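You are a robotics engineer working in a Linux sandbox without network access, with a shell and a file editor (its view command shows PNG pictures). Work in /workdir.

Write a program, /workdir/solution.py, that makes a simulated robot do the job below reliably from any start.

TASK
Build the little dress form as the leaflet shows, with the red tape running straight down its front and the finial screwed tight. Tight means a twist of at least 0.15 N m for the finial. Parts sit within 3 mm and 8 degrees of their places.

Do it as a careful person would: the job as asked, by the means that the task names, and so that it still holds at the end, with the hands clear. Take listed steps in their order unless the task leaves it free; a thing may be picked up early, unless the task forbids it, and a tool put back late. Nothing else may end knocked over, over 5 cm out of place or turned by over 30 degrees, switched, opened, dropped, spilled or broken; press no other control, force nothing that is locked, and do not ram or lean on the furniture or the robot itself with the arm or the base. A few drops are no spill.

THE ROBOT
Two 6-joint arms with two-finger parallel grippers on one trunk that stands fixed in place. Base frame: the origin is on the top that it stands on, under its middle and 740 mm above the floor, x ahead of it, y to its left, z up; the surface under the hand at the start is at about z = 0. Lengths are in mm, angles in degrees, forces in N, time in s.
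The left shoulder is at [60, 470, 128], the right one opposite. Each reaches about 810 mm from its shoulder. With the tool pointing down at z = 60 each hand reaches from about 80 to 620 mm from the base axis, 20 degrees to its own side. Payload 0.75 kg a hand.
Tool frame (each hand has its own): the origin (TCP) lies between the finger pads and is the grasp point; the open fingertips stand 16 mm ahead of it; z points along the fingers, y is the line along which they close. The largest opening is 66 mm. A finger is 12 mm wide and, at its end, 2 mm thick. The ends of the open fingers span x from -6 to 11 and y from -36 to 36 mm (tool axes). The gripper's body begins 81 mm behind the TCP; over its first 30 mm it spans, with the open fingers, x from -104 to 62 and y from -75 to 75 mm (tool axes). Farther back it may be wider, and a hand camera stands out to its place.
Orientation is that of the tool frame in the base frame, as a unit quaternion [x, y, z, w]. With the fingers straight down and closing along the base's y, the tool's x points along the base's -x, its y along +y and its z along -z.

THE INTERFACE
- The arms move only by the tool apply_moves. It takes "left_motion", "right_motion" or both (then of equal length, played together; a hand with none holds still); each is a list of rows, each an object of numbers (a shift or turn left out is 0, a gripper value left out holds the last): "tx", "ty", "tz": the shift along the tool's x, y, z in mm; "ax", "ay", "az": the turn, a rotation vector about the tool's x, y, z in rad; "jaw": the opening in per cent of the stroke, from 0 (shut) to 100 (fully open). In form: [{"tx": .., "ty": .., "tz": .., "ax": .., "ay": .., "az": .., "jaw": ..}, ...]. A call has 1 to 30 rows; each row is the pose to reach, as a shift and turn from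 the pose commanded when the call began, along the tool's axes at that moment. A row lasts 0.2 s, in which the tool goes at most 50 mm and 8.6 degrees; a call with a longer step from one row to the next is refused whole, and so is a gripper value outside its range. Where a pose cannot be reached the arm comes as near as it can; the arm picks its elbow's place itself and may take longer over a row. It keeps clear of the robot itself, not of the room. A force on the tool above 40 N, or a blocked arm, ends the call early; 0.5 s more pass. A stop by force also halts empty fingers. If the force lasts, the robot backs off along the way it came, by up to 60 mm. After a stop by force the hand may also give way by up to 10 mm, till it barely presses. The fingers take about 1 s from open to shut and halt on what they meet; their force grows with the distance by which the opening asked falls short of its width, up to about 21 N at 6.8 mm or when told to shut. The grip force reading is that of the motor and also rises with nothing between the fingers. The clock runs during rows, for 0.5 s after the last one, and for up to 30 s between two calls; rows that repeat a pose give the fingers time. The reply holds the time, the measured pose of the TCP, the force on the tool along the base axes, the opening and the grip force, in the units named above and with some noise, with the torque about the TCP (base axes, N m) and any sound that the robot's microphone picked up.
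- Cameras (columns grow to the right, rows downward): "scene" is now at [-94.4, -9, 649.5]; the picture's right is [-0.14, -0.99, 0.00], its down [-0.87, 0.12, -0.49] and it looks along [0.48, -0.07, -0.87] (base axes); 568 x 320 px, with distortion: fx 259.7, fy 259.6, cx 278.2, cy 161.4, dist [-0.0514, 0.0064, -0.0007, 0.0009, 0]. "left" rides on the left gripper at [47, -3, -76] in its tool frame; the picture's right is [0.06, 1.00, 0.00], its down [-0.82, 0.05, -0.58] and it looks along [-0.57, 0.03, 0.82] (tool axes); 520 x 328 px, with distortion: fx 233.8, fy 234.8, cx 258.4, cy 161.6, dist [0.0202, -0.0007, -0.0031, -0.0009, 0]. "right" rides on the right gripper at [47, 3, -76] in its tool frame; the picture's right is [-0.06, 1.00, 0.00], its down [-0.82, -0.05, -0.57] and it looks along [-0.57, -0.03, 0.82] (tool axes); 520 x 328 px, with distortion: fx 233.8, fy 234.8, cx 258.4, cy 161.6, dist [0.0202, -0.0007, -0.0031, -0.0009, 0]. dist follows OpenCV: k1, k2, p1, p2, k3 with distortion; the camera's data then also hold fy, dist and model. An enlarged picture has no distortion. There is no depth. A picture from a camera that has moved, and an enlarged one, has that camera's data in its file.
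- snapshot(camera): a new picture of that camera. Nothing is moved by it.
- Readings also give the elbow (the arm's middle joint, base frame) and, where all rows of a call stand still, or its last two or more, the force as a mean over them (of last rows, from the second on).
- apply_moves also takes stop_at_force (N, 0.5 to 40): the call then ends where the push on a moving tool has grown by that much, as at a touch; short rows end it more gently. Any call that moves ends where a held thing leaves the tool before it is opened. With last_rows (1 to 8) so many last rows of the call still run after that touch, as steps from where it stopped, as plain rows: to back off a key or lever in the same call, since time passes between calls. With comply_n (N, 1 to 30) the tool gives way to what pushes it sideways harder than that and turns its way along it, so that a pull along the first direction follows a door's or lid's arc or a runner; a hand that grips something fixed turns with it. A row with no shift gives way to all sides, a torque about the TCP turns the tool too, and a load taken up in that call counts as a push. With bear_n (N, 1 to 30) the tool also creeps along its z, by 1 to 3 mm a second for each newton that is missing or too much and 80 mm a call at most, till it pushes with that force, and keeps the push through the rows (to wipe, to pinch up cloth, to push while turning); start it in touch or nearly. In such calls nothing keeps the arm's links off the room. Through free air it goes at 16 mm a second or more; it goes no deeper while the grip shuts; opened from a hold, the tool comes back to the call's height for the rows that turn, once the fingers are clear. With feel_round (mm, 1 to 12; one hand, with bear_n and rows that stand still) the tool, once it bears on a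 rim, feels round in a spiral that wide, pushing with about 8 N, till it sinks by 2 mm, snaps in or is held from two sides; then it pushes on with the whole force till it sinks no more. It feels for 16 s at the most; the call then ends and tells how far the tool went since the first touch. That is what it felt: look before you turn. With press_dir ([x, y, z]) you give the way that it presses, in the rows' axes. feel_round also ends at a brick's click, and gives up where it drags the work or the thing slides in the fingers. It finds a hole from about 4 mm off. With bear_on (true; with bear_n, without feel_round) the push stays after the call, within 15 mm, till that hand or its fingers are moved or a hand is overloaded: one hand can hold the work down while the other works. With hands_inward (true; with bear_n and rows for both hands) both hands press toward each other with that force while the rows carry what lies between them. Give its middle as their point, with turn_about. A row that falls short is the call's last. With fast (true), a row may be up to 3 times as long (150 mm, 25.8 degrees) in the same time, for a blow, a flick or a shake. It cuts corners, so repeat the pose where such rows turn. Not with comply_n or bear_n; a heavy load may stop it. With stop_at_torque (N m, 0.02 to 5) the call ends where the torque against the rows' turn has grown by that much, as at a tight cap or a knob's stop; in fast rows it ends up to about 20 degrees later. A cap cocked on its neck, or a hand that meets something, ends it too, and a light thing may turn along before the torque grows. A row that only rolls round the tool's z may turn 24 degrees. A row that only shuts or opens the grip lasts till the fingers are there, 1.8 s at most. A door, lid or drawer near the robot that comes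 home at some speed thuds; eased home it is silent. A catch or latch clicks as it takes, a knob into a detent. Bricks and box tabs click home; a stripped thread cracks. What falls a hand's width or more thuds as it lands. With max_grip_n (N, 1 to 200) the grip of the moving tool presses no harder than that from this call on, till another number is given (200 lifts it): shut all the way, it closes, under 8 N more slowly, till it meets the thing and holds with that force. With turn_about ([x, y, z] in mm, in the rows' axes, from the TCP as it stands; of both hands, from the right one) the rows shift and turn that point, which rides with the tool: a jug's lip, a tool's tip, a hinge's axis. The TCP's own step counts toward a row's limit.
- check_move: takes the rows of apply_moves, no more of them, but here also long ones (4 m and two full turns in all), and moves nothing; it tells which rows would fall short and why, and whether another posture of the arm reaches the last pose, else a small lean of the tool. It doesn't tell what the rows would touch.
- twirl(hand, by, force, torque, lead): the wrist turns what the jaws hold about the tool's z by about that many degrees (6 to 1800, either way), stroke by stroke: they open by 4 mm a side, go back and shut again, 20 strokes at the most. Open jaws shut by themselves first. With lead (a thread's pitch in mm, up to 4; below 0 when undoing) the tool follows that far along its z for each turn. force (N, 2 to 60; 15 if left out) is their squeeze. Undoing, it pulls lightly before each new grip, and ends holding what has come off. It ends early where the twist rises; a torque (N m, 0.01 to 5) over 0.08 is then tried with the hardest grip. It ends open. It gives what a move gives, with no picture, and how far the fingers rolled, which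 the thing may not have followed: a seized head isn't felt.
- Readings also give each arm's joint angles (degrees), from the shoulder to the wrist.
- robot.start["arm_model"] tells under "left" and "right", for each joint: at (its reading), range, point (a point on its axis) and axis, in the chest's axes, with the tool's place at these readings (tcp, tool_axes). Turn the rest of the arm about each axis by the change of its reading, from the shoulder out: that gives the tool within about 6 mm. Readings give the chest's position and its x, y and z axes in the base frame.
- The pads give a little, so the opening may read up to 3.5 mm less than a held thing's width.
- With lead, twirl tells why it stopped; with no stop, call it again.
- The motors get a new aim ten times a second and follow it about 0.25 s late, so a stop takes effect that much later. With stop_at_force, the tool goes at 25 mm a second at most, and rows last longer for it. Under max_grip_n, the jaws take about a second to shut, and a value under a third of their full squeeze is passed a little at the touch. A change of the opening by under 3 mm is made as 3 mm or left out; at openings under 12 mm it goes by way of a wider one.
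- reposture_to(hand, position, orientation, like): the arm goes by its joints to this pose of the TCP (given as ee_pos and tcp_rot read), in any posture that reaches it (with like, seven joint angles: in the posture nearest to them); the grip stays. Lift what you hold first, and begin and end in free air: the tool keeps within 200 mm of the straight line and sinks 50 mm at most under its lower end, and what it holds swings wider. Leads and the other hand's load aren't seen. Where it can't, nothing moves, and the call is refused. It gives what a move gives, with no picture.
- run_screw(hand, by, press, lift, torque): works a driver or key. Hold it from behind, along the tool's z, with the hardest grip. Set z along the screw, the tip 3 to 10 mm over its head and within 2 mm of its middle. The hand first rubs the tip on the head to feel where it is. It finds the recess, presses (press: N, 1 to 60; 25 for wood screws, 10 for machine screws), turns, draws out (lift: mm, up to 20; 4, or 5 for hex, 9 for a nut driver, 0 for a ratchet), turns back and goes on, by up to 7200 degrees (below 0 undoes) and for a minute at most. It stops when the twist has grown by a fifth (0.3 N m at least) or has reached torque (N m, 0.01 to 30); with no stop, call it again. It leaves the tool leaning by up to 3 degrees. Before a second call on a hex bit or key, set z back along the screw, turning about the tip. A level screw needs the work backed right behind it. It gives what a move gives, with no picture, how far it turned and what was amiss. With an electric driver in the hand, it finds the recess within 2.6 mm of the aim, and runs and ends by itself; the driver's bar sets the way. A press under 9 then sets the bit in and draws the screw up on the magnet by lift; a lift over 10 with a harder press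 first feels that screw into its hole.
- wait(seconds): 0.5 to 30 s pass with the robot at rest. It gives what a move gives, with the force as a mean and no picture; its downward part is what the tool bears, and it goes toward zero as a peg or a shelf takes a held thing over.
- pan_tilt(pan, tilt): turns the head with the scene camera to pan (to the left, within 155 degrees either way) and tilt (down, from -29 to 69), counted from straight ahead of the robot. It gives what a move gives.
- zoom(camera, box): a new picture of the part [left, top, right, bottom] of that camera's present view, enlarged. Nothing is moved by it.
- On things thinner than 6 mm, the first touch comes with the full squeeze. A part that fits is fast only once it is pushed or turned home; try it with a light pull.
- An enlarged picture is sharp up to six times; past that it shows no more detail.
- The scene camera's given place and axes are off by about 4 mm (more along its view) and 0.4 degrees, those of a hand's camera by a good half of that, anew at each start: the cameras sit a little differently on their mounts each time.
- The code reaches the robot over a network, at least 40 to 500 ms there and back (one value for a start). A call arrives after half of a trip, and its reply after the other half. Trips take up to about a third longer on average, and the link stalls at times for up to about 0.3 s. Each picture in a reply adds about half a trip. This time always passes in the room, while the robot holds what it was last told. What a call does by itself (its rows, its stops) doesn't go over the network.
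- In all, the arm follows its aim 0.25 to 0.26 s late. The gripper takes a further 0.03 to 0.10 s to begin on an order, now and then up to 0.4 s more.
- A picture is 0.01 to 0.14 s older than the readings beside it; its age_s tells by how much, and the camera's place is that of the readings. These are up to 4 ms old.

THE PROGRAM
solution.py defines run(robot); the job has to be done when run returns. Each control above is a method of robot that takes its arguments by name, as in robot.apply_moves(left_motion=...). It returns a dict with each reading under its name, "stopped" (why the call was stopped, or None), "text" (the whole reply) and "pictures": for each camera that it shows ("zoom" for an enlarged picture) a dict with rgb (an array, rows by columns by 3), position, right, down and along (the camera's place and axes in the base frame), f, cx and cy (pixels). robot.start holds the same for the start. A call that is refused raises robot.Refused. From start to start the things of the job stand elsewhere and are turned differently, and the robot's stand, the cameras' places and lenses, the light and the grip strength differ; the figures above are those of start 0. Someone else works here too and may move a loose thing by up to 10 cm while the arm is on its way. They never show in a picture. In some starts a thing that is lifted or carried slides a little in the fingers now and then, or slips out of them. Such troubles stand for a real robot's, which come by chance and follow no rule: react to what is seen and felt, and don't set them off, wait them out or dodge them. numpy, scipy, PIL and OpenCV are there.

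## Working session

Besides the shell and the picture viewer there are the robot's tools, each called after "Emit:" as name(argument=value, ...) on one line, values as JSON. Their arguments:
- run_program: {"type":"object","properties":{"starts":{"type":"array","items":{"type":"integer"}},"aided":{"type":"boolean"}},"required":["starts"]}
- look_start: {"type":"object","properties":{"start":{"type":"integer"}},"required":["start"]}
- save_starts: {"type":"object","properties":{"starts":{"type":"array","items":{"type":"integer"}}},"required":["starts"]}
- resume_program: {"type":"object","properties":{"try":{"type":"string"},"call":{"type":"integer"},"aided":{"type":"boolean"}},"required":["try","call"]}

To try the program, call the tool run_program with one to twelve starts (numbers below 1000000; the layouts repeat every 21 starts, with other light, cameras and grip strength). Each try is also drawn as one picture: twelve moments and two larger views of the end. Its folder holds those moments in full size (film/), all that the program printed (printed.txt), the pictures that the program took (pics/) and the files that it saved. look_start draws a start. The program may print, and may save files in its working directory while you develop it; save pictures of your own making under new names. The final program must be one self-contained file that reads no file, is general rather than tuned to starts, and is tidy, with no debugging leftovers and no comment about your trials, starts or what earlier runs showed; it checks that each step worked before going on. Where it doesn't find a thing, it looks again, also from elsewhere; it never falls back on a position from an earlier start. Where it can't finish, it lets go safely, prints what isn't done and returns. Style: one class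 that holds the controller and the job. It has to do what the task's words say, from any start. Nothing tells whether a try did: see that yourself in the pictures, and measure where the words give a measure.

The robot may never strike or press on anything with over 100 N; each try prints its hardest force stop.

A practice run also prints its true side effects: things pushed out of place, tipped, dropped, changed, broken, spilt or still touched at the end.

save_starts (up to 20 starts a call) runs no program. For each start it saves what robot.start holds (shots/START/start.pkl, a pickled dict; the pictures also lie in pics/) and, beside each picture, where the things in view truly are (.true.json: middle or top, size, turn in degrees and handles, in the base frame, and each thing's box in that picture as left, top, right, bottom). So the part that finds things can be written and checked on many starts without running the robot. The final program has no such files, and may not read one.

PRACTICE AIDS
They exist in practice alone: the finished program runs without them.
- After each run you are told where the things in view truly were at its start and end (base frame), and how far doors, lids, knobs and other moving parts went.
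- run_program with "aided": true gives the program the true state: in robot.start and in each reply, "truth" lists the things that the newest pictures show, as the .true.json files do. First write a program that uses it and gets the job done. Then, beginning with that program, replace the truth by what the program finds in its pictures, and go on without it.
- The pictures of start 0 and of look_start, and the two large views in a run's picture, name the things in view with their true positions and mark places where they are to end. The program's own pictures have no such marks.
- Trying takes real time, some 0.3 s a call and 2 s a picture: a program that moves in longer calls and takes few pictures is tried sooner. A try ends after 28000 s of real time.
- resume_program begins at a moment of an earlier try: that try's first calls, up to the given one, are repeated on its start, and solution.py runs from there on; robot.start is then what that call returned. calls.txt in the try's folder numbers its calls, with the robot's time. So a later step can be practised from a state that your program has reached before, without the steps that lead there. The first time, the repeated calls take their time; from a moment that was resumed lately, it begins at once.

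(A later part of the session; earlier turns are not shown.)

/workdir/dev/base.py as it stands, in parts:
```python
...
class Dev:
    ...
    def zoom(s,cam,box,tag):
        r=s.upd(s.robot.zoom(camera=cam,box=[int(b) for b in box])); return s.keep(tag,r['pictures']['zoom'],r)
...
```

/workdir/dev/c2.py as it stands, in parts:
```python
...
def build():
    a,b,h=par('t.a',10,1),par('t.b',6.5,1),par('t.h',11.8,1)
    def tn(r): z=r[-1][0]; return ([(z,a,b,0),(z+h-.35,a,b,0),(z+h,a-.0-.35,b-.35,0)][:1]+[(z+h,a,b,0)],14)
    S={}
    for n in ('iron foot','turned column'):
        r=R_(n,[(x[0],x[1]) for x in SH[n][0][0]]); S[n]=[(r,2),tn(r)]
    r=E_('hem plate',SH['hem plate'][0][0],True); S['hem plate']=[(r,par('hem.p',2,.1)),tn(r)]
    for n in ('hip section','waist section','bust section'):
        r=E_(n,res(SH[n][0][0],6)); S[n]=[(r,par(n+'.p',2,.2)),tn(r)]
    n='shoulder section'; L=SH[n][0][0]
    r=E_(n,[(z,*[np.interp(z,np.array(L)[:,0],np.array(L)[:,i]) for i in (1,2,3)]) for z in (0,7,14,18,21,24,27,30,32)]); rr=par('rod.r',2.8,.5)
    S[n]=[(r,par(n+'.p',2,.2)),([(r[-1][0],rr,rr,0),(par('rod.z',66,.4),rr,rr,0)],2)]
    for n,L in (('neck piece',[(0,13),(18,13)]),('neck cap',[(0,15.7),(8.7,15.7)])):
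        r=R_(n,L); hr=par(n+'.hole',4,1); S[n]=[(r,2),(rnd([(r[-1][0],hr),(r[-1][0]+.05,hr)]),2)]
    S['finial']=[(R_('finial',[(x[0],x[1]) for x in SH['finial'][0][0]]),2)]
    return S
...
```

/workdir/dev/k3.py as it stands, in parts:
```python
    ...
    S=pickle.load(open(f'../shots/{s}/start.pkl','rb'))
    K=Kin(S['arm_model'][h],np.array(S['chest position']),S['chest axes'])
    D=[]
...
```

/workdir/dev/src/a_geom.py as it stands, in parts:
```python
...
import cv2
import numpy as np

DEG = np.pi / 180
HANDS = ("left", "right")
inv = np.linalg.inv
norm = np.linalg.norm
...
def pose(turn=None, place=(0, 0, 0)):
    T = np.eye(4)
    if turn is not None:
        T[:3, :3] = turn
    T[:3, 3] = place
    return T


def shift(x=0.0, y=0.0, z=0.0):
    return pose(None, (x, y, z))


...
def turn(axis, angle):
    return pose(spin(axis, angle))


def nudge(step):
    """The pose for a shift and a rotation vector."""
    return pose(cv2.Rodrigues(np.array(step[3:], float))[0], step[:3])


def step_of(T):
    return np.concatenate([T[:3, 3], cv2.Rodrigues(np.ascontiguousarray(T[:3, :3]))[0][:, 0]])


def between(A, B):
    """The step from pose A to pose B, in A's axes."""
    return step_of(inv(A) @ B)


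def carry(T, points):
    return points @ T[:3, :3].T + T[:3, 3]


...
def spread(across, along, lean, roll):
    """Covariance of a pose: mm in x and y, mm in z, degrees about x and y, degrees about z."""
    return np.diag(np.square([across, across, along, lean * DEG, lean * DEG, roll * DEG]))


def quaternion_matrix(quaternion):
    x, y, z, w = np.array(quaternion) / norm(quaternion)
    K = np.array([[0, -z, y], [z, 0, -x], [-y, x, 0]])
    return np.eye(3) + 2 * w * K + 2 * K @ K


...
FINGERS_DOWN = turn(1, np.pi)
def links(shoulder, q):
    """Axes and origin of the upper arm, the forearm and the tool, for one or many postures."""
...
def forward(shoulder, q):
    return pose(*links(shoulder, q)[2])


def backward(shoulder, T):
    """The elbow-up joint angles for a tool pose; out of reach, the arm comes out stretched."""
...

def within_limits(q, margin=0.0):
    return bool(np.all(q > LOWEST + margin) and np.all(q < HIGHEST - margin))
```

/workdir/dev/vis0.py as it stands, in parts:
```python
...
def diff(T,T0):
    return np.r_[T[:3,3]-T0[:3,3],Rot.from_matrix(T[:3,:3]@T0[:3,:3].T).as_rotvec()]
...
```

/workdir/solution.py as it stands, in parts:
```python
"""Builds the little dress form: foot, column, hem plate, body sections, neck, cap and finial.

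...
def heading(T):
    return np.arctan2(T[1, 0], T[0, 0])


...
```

```bash
cd /workdir/dev/src; cat > b_shapes.py <<'EOF'
# ------------------------------------------------------------------ the parts
# A profile lists rings from the bottom up: height, half length, half width, offset of the ring's
# middle along y, and the length over which its corner is rounded. The tape lies on the -y side.
def turned(*rings):
    return [(z, r, r, 0, cut) for z, r, cut in rings], 2.0


def tenon(z):
    return [(z, 9.9, 5.9, 0, 0), (z + 11, 9.9, 5.9, 0, 1)], 14.0


PROFILES = {
    "foot": [turned((0.9, 61.7, 0.5), (9.3, 61.6, 0.8), (11.9, 57.5, 0.5), (15.5, 54.5, 0.8),
                    (18.7, 25.6, 0.5), (22, 24, 0.8)), tenon(22)],
    "column": [turned((0, 16.9, 1), (14, 16.9, 1), (16.8, 11.4, 0.5), (25.6, 13.3, 4), (39.6, 10, 0.5),
                      (42.6, 15.9, 1), (52, 15.9, 1)), tenon(52)],
    "hem": [([(0, 43.7, 28.8, 0, 1), (16, 43.7, 28.8, 0, 1)], 2.0), tenon(16)],
    "hip": [([(0, 41, 26.7, 1.2, 0.8), (9.6, 41.8, 27.2, 1.4, 5), (19.2, 42, 27.3, 1.4, 5),
              (28.8, 40.9, 26.6, 1.2, 5), (38.4, 38.3, 25.2, 0.9, 5), (48, 35.3, 23.3, 0.4, 0.8)], 2.3),
            tenon(48)],
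    "waist": [([(0, 35.2, 23.3, 0.4, 0.8), (8, 31.9, 21.7, 0.1, 4), (16, 29.6, 20.8, -0.2, 4),
                (24, 28.9, 20.7, -0.3, 4), (32, 29.7, 21.1, -0.5, 4), (40, 32, 21.6, -0.7, 0.8)], 2.3),
              tenon(40)],
    "bust": [([(0, 32, 21.6, -0.6, 0.8), (7.6, 33.4, 23.4, -1.4, 4), (15.2, 34.8, 24.8, -2.1, 4),
               (22.8, 36.1, 25.5, -2.2, 4), (30.4, 37.3, 24.9, -1.5, 4), (38, 38.9, 23.6, -0.7, 0.8)], 2.3),
             tenon(38)],
    "shoulder": [([(0, 38.9, 23.5, -0.9, 0.8), (7, 41.8, 22.4, -0.3, 4), (13.8, 44.6, 20.6, -0.1, 4),
                   (17.7, 44.6, 19.3, 0.1, 4), (20.7, 43.1, 18.2, 0.3, 4), (23.7, 37.9, 16.9, 0.3, 4),
                   (26.6, 32.1, 15.9, 0.3, 4), (29.6, 23.6, 15.1, 0.1, 4), (32, 15, 13.5, 0, 4)], 2.3),
                 turned((32, 2.8, 0), (66, 2.8, 0.5))],
    "neck": [turned((0, 13, 0.8), (18, 13, 0.8)), turned((18, 3.6, 0), (18.05, 3.6, 0))],
    "cap": [turned((0, 15.9, 1.5), (9, 15.9, 2)), turned((9, 3.7, 0), (9.05, 3.7, 0))],
    "finial": [turned((0, 9.5, 0.3), (3.5, 9.5, 0.3), (4.5, 13.3, 1), (17.5, 13.3, 1), (24, 7.1, 1),
                      (26.5, 2.4, 0.5), (29, 0.8, 0.5))],
}
FINGER_PROFILE = [(-68, 26, 16, 14, 0), (-39, 20.5, 10.5, 8.5, 0), (19.5, 7, 3, 1, 0)], 12.0
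PARTS = tuple(PROFILES)
TAPED = ("hip", "waist", "bust", "shoulder")
ROUND = ("neck", "cap", "finial")
EOF
cat > c_vision.py <<'EOF'


def loft(profile, power):
    """Surface points and normals of a solid whose level sections are superellipses."""
    profile = np.array(profile, float)
    rings, cuts = profile[:, :4], profile[:, 4]
    sides = np.diff(rings, axis=0)
    lengths = np.concatenate([[99], np.hypot(sides[:, 0], sides[:, 1]), [99]])
    ways = np.vstack([[0, 1, 1, 0], sides / lengths[1:-1, None], [0, -1, -1, 0]])
    rows, slopes, creases = [], [], []
    for k, ring in enumerate(rings):
        cut = min(cuts[k], lengths[k] / 2, lengths[k + 1] / 2)
        before, after = ways[k], ways[k + 1]
        if k:
            rows += list(np.linspace(rows[-1], ring - cut * before, int(lengths[k] / 2.5) + 2)[1:-1])
            slopes += [before] * (len(rows) - len(slopes))
        if before[:2] @ after[:2] < np.cos(24 * DEG) and cuts[k] < 3:
            creases.append(len(rows) + 2)
        for t in np.linspace(0, 1, 5):
            rows.append(ring - cut * (1 - t) ** 2 * before + cut * t ** 2 * after)
            slopes.append((1 - t) * before + t * after)
    rows, slopes = np.array(rows), np.array(slopes)
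    angle = np.linspace(0, 2 * np.pi, 96 if rings[:, 1].max() > 12 else 48, endpoint=False)
    radius = (abs(np.cos(angle)) ** power + abs(np.sin(angle)) ** power) ** (-1 / power)
    u, v = radius * np.cos(angle), radius * np.sin(angle)
    du, dv = -np.sign(v) * abs(v) ** (power - 1), np.sign(u) * abs(u) ** (power - 1)

    def sweep(table):
        z, a, b, c = table.T[:, :, None]
        return np.stack([a * u, c + b * v, z + 0 * u], -1).reshape(-1, 3)

    points = sweep(rows)
    round_way = np.stack([rows[:, 1:2] * du, rows[:, 2:3] * dv, 0 * rows[:, :1] * u], -1).reshape(-1, 3)
    normals = np.cross(round_way, sweep(slopes))
    index = np.arange(len(points)).reshape(len(rows), -1)
    pairs = np.vstack([np.c_[index[:-1].ravel(), index[1:].ravel()],
                       np.c_[index[1:-1].ravel(), np.roll(index[1:-1], 1, 1).ravel()]])
    return Record(rows=rows, power=power, points=points, round_way=round_way, pairs=pairs,
                  normals=normals / norm(normals, axis=1, keepdims=True),
                  creases=index[creases].ravel(), low=points.min(0), high=points.max(0))


SOLIDS = {name: [loft(*profile) for profile in PROFILES[name]] for name in PARTS}
FINGER = loft(*FINGER_PROFILE)
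BODY_HEIGHT = {name: PROFILES[name][0][0][-1][0] for name in PARTS}
FULL_HEIGHT = {name: SOLIDS[name][-1].high[2] for name in PARTS}


def inside(solid, points, margin):
    """Which points lie deeper in the solid than the margin."""
    z = points[..., 2]
    a, b, c = (np.interp(z, solid.rows[:, 0], solid.rows[:, i]) for i in (1, 2, 3))
    u = abs(points[..., 0]) / np.maximum(a - margin, 0.01)
    v = abs(points[..., 1] - c) / np.maximum(b - margin, 0.01)
    level = (z > solid.low[2] + 0.6 * margin) & (z < solid.high[2] - 0.6 * margin)
    return level & (u ** solid.power + v ** solid.power < 1)


def hidden_by(solid, T, points):
    """Which points, in the camera's frame, the solid at pose T hides."""
    local, eye = carry(inv(T), points), inv(T)[:3, 3]
    ray = (eye - local) / norm(eye - local, axis=1, keepdims=True) + 1e-9
    walls = np.stack([(solid.low - local) / ray, (solid.high - local) / ray])
    near, far = np.maximum(walls.min(0).max(1), 0.8), walls.max(0).min(1)
    hit = far > near
    if hit.any():
        depth = near[hit, None] + (far - near)[hit, None] * np.linspace(0, 1, 24) ** 1.5
        hit[hit] = inside(solid, local[hit, None] + depth[..., None] * ray[hit, None], 0.4).any(1)
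    return hit


# ------------------------------------------------------------------ pictures
def view_of(picture):
    """An undistorted picture with its lens."""
    rgb, f, centre = picture["rgb"], picture["f"], np.array([picture["cx"], picture["cy"]])
    if picture.get("dist") is not None:
        lens = np.array([[f, 0, centre[0]], [0, picture.get("fy", f), centre[1]], [0, 0, 1]])
        plain = np.array([[f, 0, centre[0]], [0, f, centre[1]], [0, 0, 1]])
        maps = cv2.initUndistortRectifyMap(lens, np.array(picture["dist"], float), None, plain,
                                           rgb.shape[1::-1], cv2.CV_32FC1)
        rgb = cv2.remap(rgb, *maps, cv2.INTER_CUBIC, borderMode=cv2.BORDER_REPLICATE)
    return Record(rgb=rgb, image=cv2.GaussianBlur(rgb.astype(np.float32), (0, 0), 0.8), f=f,
                  centre=centre, size=np.array(rgb.shape[1::-1]), edge_maps={},
                  solids=[], balls=np.zeros((0, 4)))


def camera_pose(picture):
    U, _, V = np.linalg.svd(np.c_[picture["right"], picture["down"], picture["along"]])
    return pose(U @ V, picture["position"])


def pixels(view, points):
    return view.centre + view.f * points[..., :2] / np.maximum(points[..., 2:], 1)


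def sample(image, places):
    places = places.astype(np.float32)
    return cv2.remap(image, places[..., 0], places[..., 1], cv2.INTER_LINEAR,
                     borderMode=cv2.BORDER_REPLICATE)


def tones(colours):
    """Brightness and two hues, on scales where equal steps make equally clear edges."""
    r, g, b = np.moveaxis(np.log(colours + 12), -1, 0)
    return np.stack([(r + g + b) / 3, 4 * (r - g), 2 * (b - g)], -1)


def visible(view, name, T, points):
    """Which points of a part at pose T the camera sees, away from where it meets other parts."""
    points = carry(T, points)
    at = pixels(view, points)
    seen = (points[:, 2] > 20) & (at > 4).all(1) & (at < view.size - 5).all(1)
    for solid in SOLIDS[name]:
        seen[seen] = ~hidden_by(solid, T, points[seen])
    for owner, solid, place in view.solids:
        if owner != name and seen.any():
            seen[seen] = ~(hidden_by(solid, place, points[seen])
                           | inside(solid, carry(inv(place), points[seen]), -2.0))
    ray = points / norm(points, axis=1, keepdims=True)
    along = np.clip(ray @ view.balls[:, :3].T, 0, norm(points, axis=1, keepdims=True))
    miss = norm(along[..., None] * ray[:, None] - view.balls[:, :3], axis=2)
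    return seen & (miss > view.balls[:, 3]).all(1)


def outline(view, name, T, gap=4):
    """The visible silhouette and creases of a part at pose T in the camera's frame."""
    eye = inv(T)[:3, 3]
    rims, creases = [], []
    for solid in SOLIDS[name]:
        facing = ((eye - solid.points) * solid.normals).sum(1)
        i, j = solid.pairs[facing[solid.pairs].prod(1) < 0].T
        share = (facing[i] / (facing[i] - facing[j]))[:, None]
        both = np.c_[solid.points, solid.normals]
        rims.append(np.c_[both[i] * (1 - share) + both[j] * share, np.ones(len(i))])
        k = solid.creases[facing[solid.creases] > 0]
        across = np.cross(solid.round_way[k], eye - solid.points[k])
        creases.append(np.c_[solid.points[k], across, np.zeros(len(k))])
    edges = np.vstack(rims + creases)
    edges = edges[visible(view, name, T, edges[:, :3])]
    at = pixels(view, carry(T, edges[:, :3]))
    rim = edges[:, 6] > 0
    apart = rim | (norm(at[:, None] - at[rim], axis=2).min(1, initial=99) > 3)
    keep = np.flatnonzero(apart)[np.unique((at[apart] // gap) @ [1, 4096], return_index=True)[1]]
    points, normals, at = edges[keep, :3], edges[keep, 3:6], at[keep]
    across = (normals @ T[:3, :3].T)[:, :2]
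    length = norm(across, axis=1, keepdims=True) + 1e-9
    scale = view.f / carry(T, points)[:, 2]
    slope = normals * scale[:, None] / length
    return Record(points=points, at=at, across=across / length, rim=rim[keep], scale=scale,
                  jacobian=np.c_[slope, np.cross(points, slope)])


def find_edges(view, edges, reach):
    """For each outline point, the offset and strength of the best edge across it."""
    steps = np.arange(-np.ceil(reach) - 2, np.ceil(reach) + 3)
    line = edges.at[:, None] + steps[:, None] * edges.across[:, None]
    along = (edges.across[:, ::-1] * [1, -1])[:, None]
    colours = sum(sample(view.image, line + k * along) for k in (-1.5, 0, 1.5)) / 3
    shades = tones(colours)
    strength = norm(shades[:, 3:-1] - shades[:, 1:-3], axis=2)
    rise = norm(colours[:, 2:] - colours[:, :-2], axis=2)
    peak = (rise[:, 1:-1] >= rise[:, :-2]) & (rise[:, 1:-1] >= rise[:, 2:])
    score = peak * np.sqrt(np.minimum(strength, 0.6)) * np.exp(-0.75 * (steps[2:-2] / reach) ** 2)
    row, best = np.arange(len(score)), score.argmax(1)
    a, b, c = (rise[row, best + k] for k in range(3))
    offset = steps[2:-2][best] + np.clip(0.5 * (a - c) / np.minimum(a - 2 * b + c, -1e-3), -0.5, 0.5)
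    return offset, strength[row, best] * peak[row, best]


def edge_map(view, blur):
    """Edge strength in eight directions."""
    if blur not in view.edge_maps:
        shades = tones(cv2.GaussianBlur(view.image, (0, 0), blur))
        gx, gy = (cv2.Sobel(shades, -1, *order) * blur / 3 for order in ((1, 0), (0, 1)))
        steep = [norm(gx * np.cos(a) + gy * np.sin(a), axis=2) for a in np.arange(8) * np.pi / 8]
        view.edge_maps[blur] = np.clip(np.array(steep) - np.roll(steep, 4, axis=0), 0, 0.3)
    return view.edge_maps[blur]


def search(view, edges, T, doubt):
    """The pose within the doubt about T that lays the outline best on the picture's edges."""
    random = np.random.default_rng(0)
    root = np.linalg.cholesky(doubt + 1e-12 * np.eye(6))
    some = slice(None, None, max(1, len(edges.points) // 70))
    points = edges.points[some]
    way = np.round(np.arctan2(*edges.across[some].T[::-1]) * 8 / np.pi).astype(int) % 8
    best = np.zeros((1, 6))
    for count, width, blur, keep in ((2500, 1.4, 3.5, 25), (60, 0.3, 2, 6), (100, 0.12, 1.2, 1)):
        draws = np.repeat(best, count, axis=0)
        draws[1:] += width * random.standard_normal(draws[1:].shape)
        steps = draws @ root.T
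        moved = points + steps[:, None, :3] + np.cross(steps[:, None, 3:], points)
        at = np.clip(np.round(pixels(view, carry(T, moved))).astype(int), 0, view.size - 1)
        score = edge_map(view, blur)[way, at[..., 1], at[..., 0]].mean(1)
        best = draws[np.argsort(-score * np.exp(-0.006 * (draws ** 2).sum(1)))[:keep]]
    return T @ nudge(root @ best[0])


def fit_part(view, name, expected, doubt):
    """Fits a part's outline. Gives its pose, that pose's covariance and the share of edges found."""
    T, edges = expected, outline(view, name, expected)
    if len(edges.points) < 20:
        return None
    if ((edges.jacobian @ doubt) * edges.jacobian).sum(1).mean() > 2.0 ** 2:
        T = search(view, edges, T, doubt)
    prior = np.zeros((7, 7))
    prior[:6, :6] = inv(doubt + spread(0.3, 0.3, 0.3, 0.3))
    prior[6, 6] = 0.15 ** -2
    for reach in (5, 3.5, 2.5, 2.5):
        edges = outline(view, name, T)
        if len(edges.points) < 20:
            return None
        offset, strength = find_edges(view, edges, reach)
        # The seventh unknown is a swelling of the silhouette; neighbouring points err together.
        J = np.c_[edges.jacobian, edges.scale * edges.rim]
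        noise = np.square(np.where(edges.rim, 0.15, 0.4) * edges.scale) + 0.25 ** 2
        trust = np.clip((strength - 0.04) / 0.12, 0, 1) * min(0.3, 25 / len(J)) / noise
        step, drawn = np.zeros(7), np.append(between(expected, T), 0)
        for share in (1, 0.7, 0.5, 0.4):
            weight = trust / (1 + ((offset - J @ step) / (reach * share)) ** 2) ** 2
            information = J.T @ (weight[:, None] * J)
            step = np.linalg.solve(information + prior, J.T @ (weight * offset) - prior @ drawn)
        T = T @ nudge(step[:6])
    found = (abs(offset - J @ step) < np.maximum(1.0, 0.4 * edges.scale)) & (strength > 0.06)
    # The pictures' own verdict, with the pull of the expected pose taken out again.
    loose = prior.copy()
    loose[:6, :6] = inv(spread(20, 20, 20, 20))
    covariance = inv(information + loose)
    free = covariance @ (J.T @ (weight * offset) - information @ step)
    return Record(pose=T, measured=T @ nudge(free[:6]), covariance=covariance[:6, :6], edges=edges,
                  share=np.average(found, weights=np.where(edges.rim, 1, 0.3)), count=int(found.sum()))


EOF
cat > d_room.py <<'EOF'
# ------------------------------------------------------------------ room for the arm
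# The arm is a set of balls (x, y, z, radius) on its links; obstacles are upright prisms with
# rounded corners (pose of the middle, half sizes of the flat core, corner radius, half height).
UPPER_BALLS = np.array([(0, 0, 130, 36), (0, 0, 200, 36), (10, 0, 270, 42), (60, 0, 300, 45)], float)
FORE_BALLS = np.array([(0, 0, 60, 36), (0, 0, 115, 34), (0, 0, 170, 38), (0, 0, 220, 50),
                       (0, 0, 260, 50), (0, 0, 300, 44)], float)
HAND_BALLS = np.array([(0, 0, -158, 40), (0, 0, -118, 36), (0, 28, -93, 31), (0, -28, -93, 31),
                       (0, 55, -93, 31), (0, -55, -93, 31), (-48, 0, -115, 26), (-80, 0, -112, 34),
                       (47, 0, -86, 18)], float)
FINGER_BALLS = np.array([(3, 1, 11, 6), (3, 2, 2, 8), (3, 4, -10, 11), (3, 7, -28, 16),
                         (3, 12, -54, 23)], float)
BODY_BALLS = len(UPPER_BALLS) + len(FORE_BALLS) + len(HAND_BALLS)


def prism(T, core, radius, half_height):
    return Record(into=inv(T), size=np.array([*core, radius, half_height], float))


def pillar(x, y, radius, height):
    return prism(shift(x, y, height / 2), (0, 0), radius, height / 2)


def part_prisms(name, T):
    found = []
    for solid in SOLIDS[name]:
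        a, b, h = (solid.high - solid.low) / 2
        found.append(prism(T @ shift(*(solid.high + solid.low) / 2), (a - min(a, b), 0), b, h))
    return found


def part_balls(name):
    """Balls that fill a carried part, in its own frame."""
    a, b, _ = SOLIDS[name][0].high
    radius = min(b, BODY_HEIGHT[name] / 2, 12)
    around = np.linspace(0, 2 * np.pi, 8, endpoint=False)
    return np.array([((a - radius) * np.cos(t), (b - radius) * np.sin(t), z, radius + 2)
                     for t in around for z in {radius, BODY_HEIGHT[name] - radius}])


def stand_prisms(shoulders):
    """The head's post and the arms' pedestals."""
    found = [pillar(0, 0, 44, 50), pillar(0, 0, 36, 108),
             prism(shift(-80, 0, 370) @ turn(1, -16.5 * DEG), (0, 0), 20, 300)]
    for x, y, _ in shoulders:
        found += [pillar(x, y, 104, 22), pillar(x, y, 68, 85),
                  prism(shift(x - 130, y, 35), (60, 35), 10, 35)]
    return found


def gaps(balls, prisms):
    """Distance of each ball from the nearest prism."""
    into, size = np.array([p.into for p in prisms]), np.array([p.size for p in prisms])
    local = abs(np.einsum("pij,...j->...pi", into[:, :3, :3], balls[..., :3]) + into[:, :3, 3])
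    side = norm(np.maximum(local[..., :2] - size[:, :2], 0), axis=-1) - size[:, 2]
    top = local[..., 2] - size[:, 3]
    distance = np.hypot(np.maximum(side, 0), np.maximum(top, 0)) + np.minimum(np.maximum(side, top), 0)
    return distance.min(-1) - balls[..., 3]


def tool_turn(azimuth, lean):
    """Fingers down, the camera looking toward the azimuth, then leaning that way."""
    return turn(2, azimuth) @ turn(1, -lean) @ FINGERS_DOWN


EOF
cat > e_core.py <<'EOF'
# ------------------------------------------------------------------ the job
# The filter's state. An arm: joint offsets, pedestal pose, camera mount, passing error of the
# tool. The scene camera: mount, passing error. A part: its step from a stored pose.
SLOTS = {"left": np.arange(24), "right": np.arange(24, 48), "scene": np.arange(48, 60)}
SLOTS.update({name: np.arange(6) + 60 + 6 * k for k, name in enumerate(PARTS)})
PASSING = {"left": spread(0.7, 0.7, 0.2, 0.2), "right": spread(0.7, 0.7, 0.2, 0.2),
           "scene": spread(0.3, 0.3, 0.06, 0.06)}
PLAY = np.array([0.14, 0.7, 0.3, 0.15, 0.2, 0.2]) * DEG
ROW_KEYS = ("tx", "ty", "tz", "ax", "ay", "az")
SIGHT = 18 * DEG


class Setback(Exception):
    """A step did not work out."""


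class DressFormBuilder:
    def __init__(self, robot):
        self.robot = robot
        start = robot.start
        chest = pose(np.array(start["chest axes"]).T, start["chest position"])
        self.arms = {}
        self.x = np.zeros(60 + 6 * len(PARTS))
        self.P = np.zeros((len(self.x), len(self.x)))
        for hand in HANDS:
            shoulder = carry(chest, np.array(start["arm_model"][hand]["point"][1]))
            self.arms[hand] = Record(shoulder=shoulder, calibrated=False, load=None, q=None)
            offsets = np.diag(np.square(np.array([1.2, 0.7, 0.7, 3.5, 3.5, 3.5]) * DEG))
            for k, block in enumerate((offsets, spread(7, 5, 0.5, 0.5), spread(1.8, 1.8, 0.3, 0.3),
                                       PASSING[hand])):
                self.loosen(SLOTS[hand][6 * k:6 * k + 6], block)
        self.loosen(SLOTS["scene"][:6], spread(3.5, 6, 0.35, 0.35))
        self.loosen(SLOTS["scene"][6:], PASSING["scene"])
        self.read(start)
        for hand, arm in self.arms.items():
            arm.mount = inv(forward(arm.shoulder, arm.q)) @ camera_pose(start["pictures"][hand])
            arm.command, arm.ahead, arm.behind = arm.q.copy(), PLAY.copy(), -PLAY
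        self.head = camera_pose(start["pictures"]["scene"])
        self.scene_lens = start["pictures"]["scene"]
        self.stored = {}
        self.stack = []
        self.furniture = stand_prisms([arm.shoulder for arm in self.arms.values()])
        self.random = np.random.default_rng(0)

    # -------------------------------------------------------------- what is believed
    def read(self, reply):
        self.reply = reply
        for hand, arm in self.arms.items():
            T = pose(quaternion_matrix(reply[hand + "_tcp_rot"]), reply[hand + "_ee_pos"])
            q = backward(arm.shoulder, T)
            if arm.q is not None and abs(q - arm.q).max() > 0.1 * DEG:
                self.forget_passing(hand, np.exp(-norm(q - arm.q) / (60 * DEG)))
            arm.q, arm.opening = q, reply[hand + "_opening"]
        return reply

    def loosen(self, slots, covariance):
        self.P[np.ix_(slots, slots)] += covariance

    def forget_passing(self, name, kept):
        slots = SLOTS[name][-6:]
        self.x[slots] *= kept
        self.P[slots] *= kept
        self.P[:, slots] *= kept
        self.loosen(slots, (1 - kept ** 2) * PASSING[name])

    def pedestal(self, hand, x):
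        return shift(*self.arms[hand].shoulder) @ nudge(x[SLOTS[hand][6:12]])

    def tool(self, hand, x=None, q=None):
        """The true pose of a tool, at its present joint readings or at others."""
        x = self.x if x is None else x
        q = (self.arms[hand].q if q is None else q) + x[SLOTS[hand][:6]]
        return self.pedestal(hand, x) @ forward(np.zeros(3), q) @ nudge(x[SLOTS[hand][18:]])

    def posture(self, hand, T):
        """The joint readings at which a tool truly has pose T."""
        errors = self.x[SLOTS[hand]]
        bare = inv(self.pedestal(hand, self.x)) @ T @ inv(nudge(errors[18:]))
        return backward(np.zeros(3), bare) - errors[:6]

    def camera(self, name, x=None):
        x = self.x if x is None else x
        if name == "scene":
            return self.head @ nudge(x[SLOTS[name][:6]] + x[SLOTS[name][6:]])
        return self.tool(name, x) @ self.arms[name].mount @ nudge(x[SLOTS[name][12:18]])

    def holder(self, name):
        return next((hand for hand in HANDS if self.arms[hand].load == name), None)

    def grip_pose(self, name, x=None):
        """A part's pose in the tool that holds it, else in the base frame."""
        return self.stored[name] @ nudge((self.x if x is None else x)[SLOTS[name]])

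    def place(self, name, x=None):
        T, hand = self.grip_pose(name, x), self.holder(name)
        return T if hand is None else self.tool(hand, x) @ T

    def slopes(self, function, x, names):
        """A function of the state and its derivatives by the errors of the named things."""
        names = set(names) | {self.holder(name) for name in names} - {None}
        value = function(x)
        J = np.zeros((len(value), len(x)))
        for i in np.concatenate([SLOTS[name] for name in names]):
            size = 0.1 if self.P[i, i] > 0.02 else 1e-3
            moved = x.copy()
            moved[i] += size
            J[:, i] = (function(moved) - value) / size
        return value, J

    def learn(self, misfit, names, noise, limit=np.inf):
        """Takes in a measurement whose misfit should be nil, unless it is too surprising."""
        x = self.x
        for _ in range(4):
            value, J = self.slopes(misfit, x, names)
            news = -value - J @ (self.x - x)
            weight = inv(J @ self.P @ J.T + noise)
            gain = self.P @ J.T @ weight
            x, last = self.x + gain @ news, x
            if abs(x - last)[SLOTS[names[0]][3:6]].max() < 0.3 * DEG:
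                break
        surprise = news @ weight @ news
        if surprise < limit:
            rest = np.eye(len(x)) - gain @ J
            self.P = rest @ self.P @ rest.T + gain @ noise @ gain.T + np.diag((0.02 * (x - self.x)) ** 2)
            self.x = x
        return surprise

    def assume(self, name, T, doubt):
        """Starts afresh with a part at pose T."""
        slots = SLOTS[name]
        self.stored[name] = T
        self.x[slots] = self.P[slots] = self.P[:, slots] = 0
        self.loosen(slots, doubt)

    def rebase(self, name, function, names):
        """Gives a part the pose that a function of the state yields, with its doubt carried over."""
        T = function(self.x)
        F = np.eye(len(self.x))
        F[SLOTS[name]] = self.slopes(lambda x: between(T, function(x)), self.x, names)[1]
        self.stored[name], self.x[SLOTS[name]], self.P = T, 0, F @ self.P @ F.T

    # -------------------------------------------------------------- looking
    def finger_poses(self, hand):
        half = self.arms[hand].opening / 2
        return [self.tool(hand) @ shift(3, 0, 0) @ turn(2, side) @ shift(0, half, 0) for side in (0, np.pi)]

    def take(self, camera, box=None):
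        if box is None:
            picture = self.robot.snapshot(camera=camera)["pictures"][camera]
        else:
            picture = self.robot.zoom(camera=camera, box=[int(round(b)) for b in box])["pictures"]["zoom"]
        if camera == "scene":
            self.head = camera_pose(picture)
            self.forget_passing("scene", 0.5)
        view = view_of(picture)
        view.camera = camera
        return view

    def furnish(self, view):
        """Enters in a view what may hide things from its camera."""
        into = inv(self.camera(view.camera))
        view.solids = [(name, solid, into @ self.place(name)) for name in self.stored for solid in SOLIDS[name]]
        view.solids += [(None, FINGER, into @ T) for hand in HANDS for T in self.finger_poses(hand)]
        balls = np.vstack([self.balls(hand, self.arms[hand].q)[:BODY_BALLS]
                           for hand in HANDS if hand != view.camera])
        view.balls = np.c_[carry(into, balls[:, :3]), 0.9 * balls[:, 3]]

    def measure(self, view, name, least=0.55):
        """Fits a part in a view and learns from it: True if found, False if not, None if out of sight."""
        def relative(x):
            return inv(self.camera(view.camera, x)) @ self.place(name, x)

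        expected, names = relative(self.x), (view.camera, name)
        at = pixels(view, expected[:3, 3])
        if expected[2, 3] < 30 or (abs(at - view.size / 2) > view.size).any():
            return None
        self.furnish(view)
        J = self.slopes(lambda x: between(expected, relative(x)), self.x, names)[1]
        fit = fit_part(view, name, expected, J @ self.P @ J.T)
        if fit is None:
            return None
        fit.surprise = np.inf
        if fit.share > least and fit.count >= 15:
            fit.surprise = self.learn(lambda x: between(fit.measured, relative(x)), names,
                                      fit.covariance + spread(0.08, 0.08, 0.1, 0.1), limit=30)
        self.note(view, name, fit)
        return bool(fit.surprise < 30)

    def note(self, view, name, fit):
        pass

    def look(self, camera, names, box=None):
        view = self.take(camera, box)
        return {name: self.measure(view, name) for name in names}

    def scene_box(self, point, width):
        """The part of the scene picture that shows so many mm round a point, or None."""
        lens = self.scene_lens
        local = carry(inv(self.camera("scene")), np.array(point, float))
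        flat = local[:2] / max(local[2], 1)
        k1, k2 = (lens.get("dist") or (0, 0))[:2]
        at = [lens["cx"], lens["cy"]] + lens["f"] * flat * (1 + k1 * flat @ flat + k2 * (flat @ flat) ** 2)
        size = np.array(lens["rgb"].shape[1::-1])
        half = size / size[1] * np.clip(lens["f"] * width / 2 / max(local[2], 1), size[1] / 12, size[1] / 2)
        if local[2] < 1 or (abs(at - size / 2) > size / 2 - half[1] / 2).any():
            return None
        at = np.clip(at, half, size - half)
        return [*(at - half), *(at + half)]

    def turn_head(self, point):
        away = np.array(point, float) - self.head[:3, 3]
        pan = np.arctan2(point[1], point[0] - HEAD_AXIS) / DEG
        tilt = np.arctan2(-away[2], np.hypot(away[0], away[1])) / DEG
        self.aim_head(pan, tilt)

    def aim_head(self, pan, tilt):
        self.read(self.robot.pan_tilt(pan=float(np.clip(pan, -150, 150)), tilt=float(np.clip(tilt, 0, 68))))
        return self.take("scene")

    def look_from_head(self, point, width, names):
        if self.scene_box(point, width) is None:
            self.turn_head(point)
        return self.look("scene", names, self.scene_box(point, width))

    # -------------------------------------------------------------- room and routes
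    def balls(self, hand, q, opening=None, load=None):
        """The arm as balls in the base frame, for one or many postures; load is (part, grip pose)."""
        half = (self.arms[hand].opening if opening is None else opening) / 2
        finger = FINGER_BALLS + [0, half, 0, 0]
        on_tool = [HAND_BALLS, finger, finger * [1, -1, 1, 1]]
        if load:
            filling = part_balls(load[0])
            on_tool.append(np.c_[carry(load[1], filling[:, :3]), filling[:, 3]])
        found = []
        frames = links(np.zeros(3), q + self.x[SLOTS[hand][:6]])
        for (axes, origin), balls in zip(frames, (UPPER_BALLS, FORE_BALLS, np.vstack(on_tool))):
            centres = np.einsum("...ij,bj->...bi", axes, balls[:, :3]) + origin[..., None, :]
            centres = carry(self.pedestal(hand, self.x), centres)
            found.append(np.concatenate([centres, balls[:, 3:] + 0 * centres[..., :1]], -1))
        return np.concatenate(found, -2)

    def obstacles(self, hand, ignore=()):
        other = HANDS[hand == "left"]
        found = self.furniture + [prism(shift(*ball[:3]), (0, 0), ball[3] + 10, ball[3] + 10)
                                  for ball in self.balls(other, self.arms[other].q)[1::2]]
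        for name in self.stored:
            if name not in ignore and self.holder(name) != hand:
                found += part_prisms(name, self.place(name))
        return found

    def room(self, hand, q, prisms, opening=None, load=None, table=0.0):
        """The least gap round the arm in each posture; the table counts as so much lower."""
        balls = self.balls(hand, q, opening, load)
        over_table = balls[..., 2] - balls[..., 3] + table
        from_walls = REACH_OF_ROOM - abs(balls[..., :2]).max(-1) - balls[..., 3]
        return np.min([gaps(balls, prisms), over_table, from_walls], axis=(0, -1))

    def load_of(self, hand):
        name = self.arms[hand].load
        return name and (name, self.grip_pose(name))

    def route(self, hand, goal):
        """Postures that lead to the goal by straight runs of the joints, clear of everything."""
        arm, prisms, load = self.arms[hand], self.obstacles(hand), self.load_of(hand)
        margin = 20 if arm.calibrated else 45
        ends = np.array([arm.q, goal])
        end_room = np.minimum(self.room(hand, ends, prisms, load=load) - 1.5, margin)
        end_places = links(arm.shoulder, ends)[2][1]

        def free(a, b):
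            run = np.linspace(a, b, int(abs(b - a).max() / (1.5 * DEG)) + 2)
            away = norm(links(arm.shoulder, run)[2][1][:, None] - end_places, axis=2)
            needed = np.minimum(margin, (end_room + 0.2 * away).min(1))
            return (self.room(hand, run, prisms, load=load) >= needed).all()

        if free(*ends):
            return [goal]
        nodes = list(ends)
        for q in ends:
            nodes += [self.posture(hand, shift(z=up) @ self.tool(hand, q=q)) for up in (30, 70, 130, 200)]
        for _ in range(150):
            q = ends[0] + self.random.uniform(-0.2, 1.2, 6) * (ends[1] - ends[0])
            q = q + self.random.normal(0, 15 * DEG, 6) * [1, 1, 1, 0.3, 0, 2]
            q[4] = np.pi - q[1] - q[2] + self.random.uniform(-30, 10) * DEG
            nodes.append(q)
        nodes = np.array(nodes)
        usable = self.room(hand, nodes, prisms, load=load) >= margin
        nodes = nodes[(usable & [within_limits(q) for q in nodes]) | (np.arange(len(nodes)) < 2)]
        cost = norm((nodes[:, None] - nodes) * [1.5, 1.5, 1, 0.5, 0.5, 0.3], axis=2) + 0.1
        checked = set()
        for _ in range(400):
            length, parents = dijkstra(cost, indices=1, return_predecessors=True)
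            if np.isinf(length[0]):
                break
            path = [0]
            while path[-1] != 1:
                path.append(parents[path[-1]])
            for leg in zip(path, path[1:]):
                if leg not in checked and not free(nodes[leg[0]], nodes[leg[1]]):
                    cost[leg] = cost[leg[::-1]] = np.inf
                    break
                checked.add(leg)
            else:
                return list(nodes[path[1:]])
        raise Setback("there is no free way for the arm")

    # -------------------------------------------------------------- moving
    def send(self, hand, commands, jaw=None, **options):
        """Plays joint commands as rows."""
        arm = self.arms[hand]
        origin = forward(arm.shoulder, arm.command)
        rows = [dict(zip(ROW_KEYS, between(origin, forward(arm.shoulder, q)).tolist())) for q in commands]
        if jaw is not None:
            rows = [dict(row, jaw=float(np.clip(jaw / 0.66, 0, 100))) for row in rows]
        stopped = self.read(self.robot.apply_moves(**{hand + "_motion": rows}, **options))["stopped"]
        arm.command = arm.q + (arm.ahead + arm.behind) / 2 if stopped else commands[-1]
        return stopped

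    def run_joints(self, hand, run, pace, in_air=True):
        """Follows close-set postures, the command leading each joint by the play of its friction."""
        arm = self.arms[hand]
        before, commands = arm.q, []
        lead, turning_point = arm.command - arm.q, arm.q
        for q in run:
            going = abs(q - turning_point) > 0.02 * DEG
            way = np.sign(q - turning_point) * going
            lead = np.where(way > 0, arm.ahead, np.where(way < 0, arm.behind, lead))
            turning_point = np.where(going, q, turning_point)
            commands.append(q + lead)
        rows = paced(arm.shoulder, np.array([arm.command] + commands), pace)
        for first in range(0, len(rows), 30):
            stopped = self.send(hand, rows[first:first + 30])
            if stopped:
                raise Setback(f"the {hand} arm was stopped: {stopped}")
        if in_air:
            lead, moved, far = arm.command - arm.q, arm.q - before, norm(run[-1] - before) > 8 * DEG
            news = np.where(way > 0, lead - arm.ahead, lead - arm.behind) * (way != 0)
            if far:
                arm.ahead, arm.behind = arm.ahead + news, arm.behind + news
                middle = (arm.ahead + arm.behind) / 2
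                arm.ahead, arm.behind = middle + PLAY, middle - PLAY
            else:
                stuck = (way != 0) & (abs(moved) < 0.03 * DEG)
                news = np.where(stuck, news + 0.1 * way * PLAY, 0.6 * news)
                arm.ahead, arm.behind = arm.ahead + news * (way > 0), arm.behind + news * (way < 0)
                arm.behind = np.minimum(arm.behind, arm.ahead)

    def travel(self, hand, goal):
        for q in self.route(hand, goal):
            self.run_joints(hand, np.linspace(self.arms[hand].q, q, 60)[1:], 30 if self.arms[hand].load else 42)

    def glide(self, hand, T, pace=8, in_air=True):
        """Moves the tool straight to pose T."""
        origin = self.tool(hand)
        step = between(origin, T)
        run = np.array([self.posture(hand, origin @ nudge(share * step)) for share in np.linspace(0, 1, 21)[1:]])
        if not within_limits(run[-1], -3 * DEG):
            raise Setback("a pose is out of reach")
        self.run_joints(hand, run, pace, in_air)

    def settle(self, hand, T, point, sideways=0.5, upward=1.0, tries=8):
        """Trims the tool to pose T, judged at a point that rides with it; the stiff shoulder rests if it can."""
        arm = self.arms[hand]
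        weights = np.array([1, 1, sideways / upward, 0.5 / DEG, 0.5 / DEG, 0.7 / DEG])

        def error(q):
            now = self.tool(hand, q=q)
            return np.append(carry(now, point) - carry(T, point), step_of(now @ inv(T))[3:])

        for _ in range(tries):
            off = error(arm.q)
            if norm(off[:2]) < sideways and abs(off[2]) < upward and norm(off[3:]) < max(1.0, sideways) * DEG:
                return True
            step = self.posture(hand, T) - arm.q
            if abs(step[1]) < 0.3 * DEG:
                J = np.array([error(arm.q + 1e-3 * unit) - off for unit in np.eye(6)]).T / 1e-3
                J[:, 1] = 0
                step = -np.linalg.lstsq(weights[:, None] * J, weights * off, rcond=None)[0]
            self.run_joints(hand, [arm.q + step], 6)
        return False

    def set_jaws(self, hand, opening, **options):
        self.send(hand, [self.arms[hand].command] * 2, jaw=opening, **options)

    def eye_pose(self, hand, point, distance, azimuth, slant):
        """The tool pose whose camera sees the point ahead of the fingers, so far off the vertical."""
        sight = np.array([-np.sin(SIGHT), 0, np.cos(SIGHT)])
        spot = self.arms[hand].mount[:3, 3] + distance * sight
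        return shift(*point) @ tool_turn(azimuth, slant - SIGHT) @ shift(*-spot)

EOF
python3 - <<'EOF'
s=open('a_geom.py').read()
s=s.replace("import numpy as np\n","import numpy as np\nfrom scipy.sparse.csgraph import dijkstra\n")
s=s.replace('''def within_limits''','''def paced(shoulder, run, pace):
    """Rows along a run of postures that start and end gently and go about pace mm at most."""
    axes, places = links(shoulder, run)[2]
    turns = norm(np.diff(axes, axis=0), axis=(1, 2)) / np.sqrt(2)
    lengths = np.maximum(norm(np.diff(places, axis=0), axis=1), turns * 350)
    gone = np.concatenate([[0], np.cumsum(lengths + 1e-6)])
    count = int(gone[-1] / pace) + 1
    speeds = np.concatenate([[0.3, 0.7], np.ones(count - 1), [0.6, 0.3, 0.1]]) if count > 1 else np.ones(1)
    marks = np.cumsum(speeds) / speeds.sum() * gone[-1]
    return np.array([np.interp(marks, gone, joint) for joint in run.T]).T


def within_limits''')
open('a_geom.py','w').write(s)
s=open('d_room.py').read()
s=s.replace("BODY_BALLS =","REACH_OF_ROOM = 660\nHEAD_AXIS = -160\nBODY_BALLS =")
open('d_room.py','w').write(s)
EOF
```

```text
(no output)
```

```bash
cd /workdir/dev/src; cat > f_job.py <<'EOF'
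    def park(self, hand):
        y = self.arms[hand].shoulder[1]
        self.travel(hand, self.posture(hand, shift(260, y, 300) @ FINGERS_DOWN))

    def viewpoints(self, hand, point, distances, slants, count=80):
        """Postures from which the hand's camera sees the point."""
        draw = self.random.uniform
        found = [self.posture(hand, self.eye_pose(hand, point, draw(*distances), draw(-np.pi, np.pi),
                                                  draw(*slants) * DEG)) for _ in range(count)]
        found = np.array([q for q in found if within_limits(q, 4 * DEG)]).reshape(-1, 6)
        room = self.room(hand, found, self.obstacles(hand), load=self.load_of(hand))
        return found[room > (25 if self.arms[hand].calibrated else 50)]

    def calibrate(self, hand):
        """Looks at the foot and its neighbours from many sides, which shows the arm's errors."""
        arm, used = self.arms[hand], []
        for _ in range(14):
            foot = self.place("foot")[:3, 3]
            spot = foot + (len(used) % 2) * 0.35 * (arm.shoulder - foot) * [1, 1, 0]
            choice = self.viewpoints(hand, spot, (200, 320), (5, 50))
            if not len(choice):
                continue
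            apart = [norm((choice - q) * [2, 2, 2, 2, 2, 1], axis=1) for q in used or [arm.q]]
            self.travel(hand, choice[np.min(apart, axis=0).argmax() if used else apart[0].argmin()])
            view = self.take(hand)
            near = sorted(self.stored, key=lambda name: (name != "foot", -SOLIDS[name][0].high[0]))
            if any([self.measure(view, name) for name in near]):
                used.append(arm.q)
                arm.calibrated = len(used) >= 3
            if len(used) == 7:
                return
        raise Setback(f"the {hand} hand's camera does not make out the parts")

EOF
cat > ../dbg.py <<'EOF'
import pickle, time
np.set_printoptions(precision=2, suppress=True, linewidth=200)
TRUE_NAME={'foot':'iron foot','column':'turned column','hem':'hem plate','hip':'hip section','waist':'waist section','bust':'bust section','shoulder':'shoulder section','neck':'neck piece','cap':'neck cap','finial':'finial'}
OY={'hip':-1.75,'bust':2.8,'shoulder':1.0,'waist':-0.3}
def deg6(s): return np.r_[s[:3],s[3:]/DEG].round(1)
class Debug(DressFormBuilder):
    def __init__(s,robot):
        s.truth={}; s.views=[]; s.logf=open('log.txt','w'); s.t0=time.time()
        class Tap:
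            def __getattr__(_,k):
                a=getattr(robot,k)
                if not callable(a): return a
                def f(**kw):
                    r=a(**kw)
                    for t in r.get('truth') or []: s.truth[t['name']]=t
                    if 'sound' in r.get('text','').lower() or 'heard' in r.get('text','').lower(): s.say('SOUND',{k:v for k,v in r.items() if 'sound' in k or 'hear' in k})
                    s.ncall+=1
                    return r
                return f
        s.ncall=0
        for t in robot.start.get('truth') or []: s.truth[t['name']]=t
        super().__init__(Tap())
    def say(s,*a): print('[%d]'%s.ncall,*a,file=s.logf,flush=True)
    def take(s,camera,box=None):
        v=super().take(camera,box); v.fits=[]; v.n=len(s.views); v.call=s.ncall; v.tag=getattr(s,'tag','')
        v.cam0=s.camera(camera); v.q={h:s.arms[h].q.copy() for h in HANDS}
        s.flush(); s.views.append(v); return v
    def note(s,view,name,fit):
        view.fits.append(Record(name=name,pose=fit.pose,share=fit.share,count=fit.count,surprise=fit.surprise,at=fit.edges.at,solids=[(o,T) for o,_,T in view.solids],balls=view.balls,held=s.holder(name)))
    def flush(s):
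        if not s.views or not hasattr(s.views[-1],'image'): return
        v=s.views[-1]; im=cv2.resize(v.rgb[:,:,::-1],None,fx=2,fy=2,interpolation=cv2.INTER_CUBIC)
        for f in v.fits:
            for p in f.at: cv2.circle(im,tuple(int(x) for x in (p+.5)*32-8),12,(255,0,255) if f.surprise<30 else (0,0,255),-1,cv2.LINE_AA,4)
        cv2.putText(im,'%d %s %s'%(v.n,v.camera,v.tag),(5,20),0,0.7,(0,255,255),2)
        cv2.imwrite('v%03d.jpg'%v.n,im if v.camera=='scene' else im,[cv2.IMWRITE_JPEG_QUALITY,88])
        s.say('view',v.n,v.camera,v.tag,' '.join('%s:%.2f/%d/%.0f'%(f.name,f.share,f.count,f.surprise) for f in v.fits))
        del v.image,v.edge_maps,v.solids
    def dump(s):
        s.flush(); pickle.dump(s.views,open('views.pkl','wb')); s.say('time',time.time()-s.t0)
    def true_pose(s,name):
        t=s.truth.get(TRUE_NAME[name])
        return t and shift(t['centre'][0],t['centre'][1],0)@turn(2,t.get('yaw',-90)*DEG)@shift(0,OY.get(name,0),0)
    def told(s,name):
        t=s.truth.get(TRUE_NAME[name],{}); return t.get('centre'),t.get('yaw'),t.get('tilt')
    def est(s,name):
        T=s.place(name); return (T@shift(0,-OY.get(name,0),FULL_HEIGHT[name]/2))[:3,3].round(1),round(heading(T)/DEG,1),round(np.arccos(min(1,T[2,2]))/DEG,1)
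    def clear_view(s):
        for h in HANDS:
            T=s.tool(h); s.glide(h,shift(min(T[0,3],290),T[1,3],max(T[2,3],225))@FINGERS_DOWN,30)
        for h in HANDS: s.park(h)
    def from_truth(s):
        s.clear_view(); s.aim_head(0,68); s.aim_head(0,55)
        for name in PARTS:
            T=s.true_pose(name)
            if T is None: s.say('no truth',name); continue
            s.assume(name,T,spread(3,0.1,0.1,3))
        t=s.truth['leaflet']; L=shift(t['centre'][0],t['centre'][1],0)@turn(2,t['yaw']*DEG)
        s.furniture+=[prism(L@shift(0,-36,133)@turn(0,-27*DEG),(210,5),0,150),prism(L@shift(0,60,130),(210,40),0,130)]
        for name in list(s.stored):
            s.tag=name; s.look_from_head(s.place(name)[:3,3]+[0,0,20],160 if name=='foot' else 110,[name])
EOF
cat > ../e7.py <<'EOF'
TIP=np.array([2.9,0,16.5])
def grasp_in_part(name,az,lean,height):
    return shift(z=height+4.7*abs(np.sin(lean)))@tool_turn(az,lean)@shift(*-TIP)
def run(robot):
    s=Debug(robot)
    try: work(s)
    finally: s.dump()
def work(s):
    s.from_truth()
    for h in HANDS:
        s.tag='cal'; s.calibrate(h); s.park(h)
        e=s.x[SLOTS[h]]; s.say(h,e[:6]/DEG,deg6(e[6:12]),deg6(e[12:18]),deg6(e[18:]))
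        e=np.sqrt(np.diag(s.P))[SLOTS[h]]; s.say(h,e[:6]/DEG,deg6(e[6:12]),deg6(e[12:18]),deg6(e[18:]))
    for name in s.stored: s.say(name,s.est(name),s.told(name))
    for name in ('column','hip','finial','hem'):
        P=s.place(name); h='left' if P[1,3]>0 else 'right'; s.tag=name
        height={'finial':5}.get(name,BODY_HEIGHT[name]+1.5)
        opts=[]
        for az in (0,np.pi):
            T=P@grasp_in_part(name,az,0,height); q=s.posture(h,T)
            if within_limits(q): opts.append((abs(q[5]),az))
        az=min(opts)[1]; G=grasp_in_part(name,az,0,height)
        s.travel(h,s.posture(h,shift(z=70)@s.place(name)@G)); r=s.look(h,[name])
        if not r[name]: s.say('lost',name); s.park(h); continue
        s.glide(h,shift(z=22)@s.place(name)@G,15); s.look(h,[name])
        s.glide(h,shift(z=4)@s.place(name)@G); ok=s.settle(h,s.place(name)@G,TIP,0.8,0.8); s.look(h,[name])
        s.say('settled',ok,deg6(between(s.place(name)@G,s.tool(h))),s.reply[h+'_force'])
        s.set_jaws(h,0); s.say('shut',s.reply['text'])
        s.rebase(name,lambda x: inv(s.tool(h,x))@s.place(name,x),(h,name)); s.arms[h].load=name
        s.loosen(SLOTS[name],spread(1.5,1,2,3)); s.look(h,[name]); s.say('in hand',deg6(between(inv(G),s.grip_pose(name))))
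        T0=s.tool(h); s.glide(h,shift(z=90)@T0,15); s.loosen(SLOTS[name],spread(1.5,1,2,3)); s.look(h,[name]); s.say('lifted',deg6(between(inv(G),s.grip_pose(name))),s.arms[h].opening,s.est(name),s.told(name))
        sg=1 if h=='left' else -1
        best=None
        for roll in np.arange(0,360,30):
            T=shift(170,sg*170,330)@turn(2,np.pi+sg*25*DEG)@turn(1,65*DEG)@turn(2,roll*DEG); q=s.posture(h,T)
            if best is None or abs(q[5]-s.arms[h].q[5])<abs(best[5]-s.arms[h].q[5]): best=q
        q1=s.arms[h].q.copy(); s.say(best/DEG)
        s.travel(h,best); s.loosen(SLOTS[name],spread(1.5,1,2,3)); s.look(h,[name]); s.say('shown',deg6(between(inv(G),s.grip_pose(name))),s.arms[h].opening,s.est(name),s.told(name))
        s.turn_head(s.place(name)[:3,3]); s.look_from_head(s.place(name)[:3,3],70,[name])
        s.travel(h,q1); s.glide(h,shift(z=4)@T0,10); s.glide(h,shift(z=-1)@T0,4,False); s.set_jaws(h,66)
        s.rebase(name,lambda x: s.place(name,x),(h,name)); s.arms[h].load=None; s.loosen(SLOTS[name],spread(1.5,1,2,3))
        s.glide(h,shift(z=60)@T0,15); s.look(h,[name]); s.say('back',s.est(name),s.told(name)); s.park(h)
EOF
cat > ../mk.sh <<'EOF'
#!/bin/bash
cd /workdir/dev; cat src/[a-y]_*.py "$@" > ../solution.py; python3 -m py_compile ../solution.py && rm -rf ../__pycache__
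EOF
chmod +x ../mk.sh; ../mk.sh dbg.py e7.py
```

```text
(no output)
```

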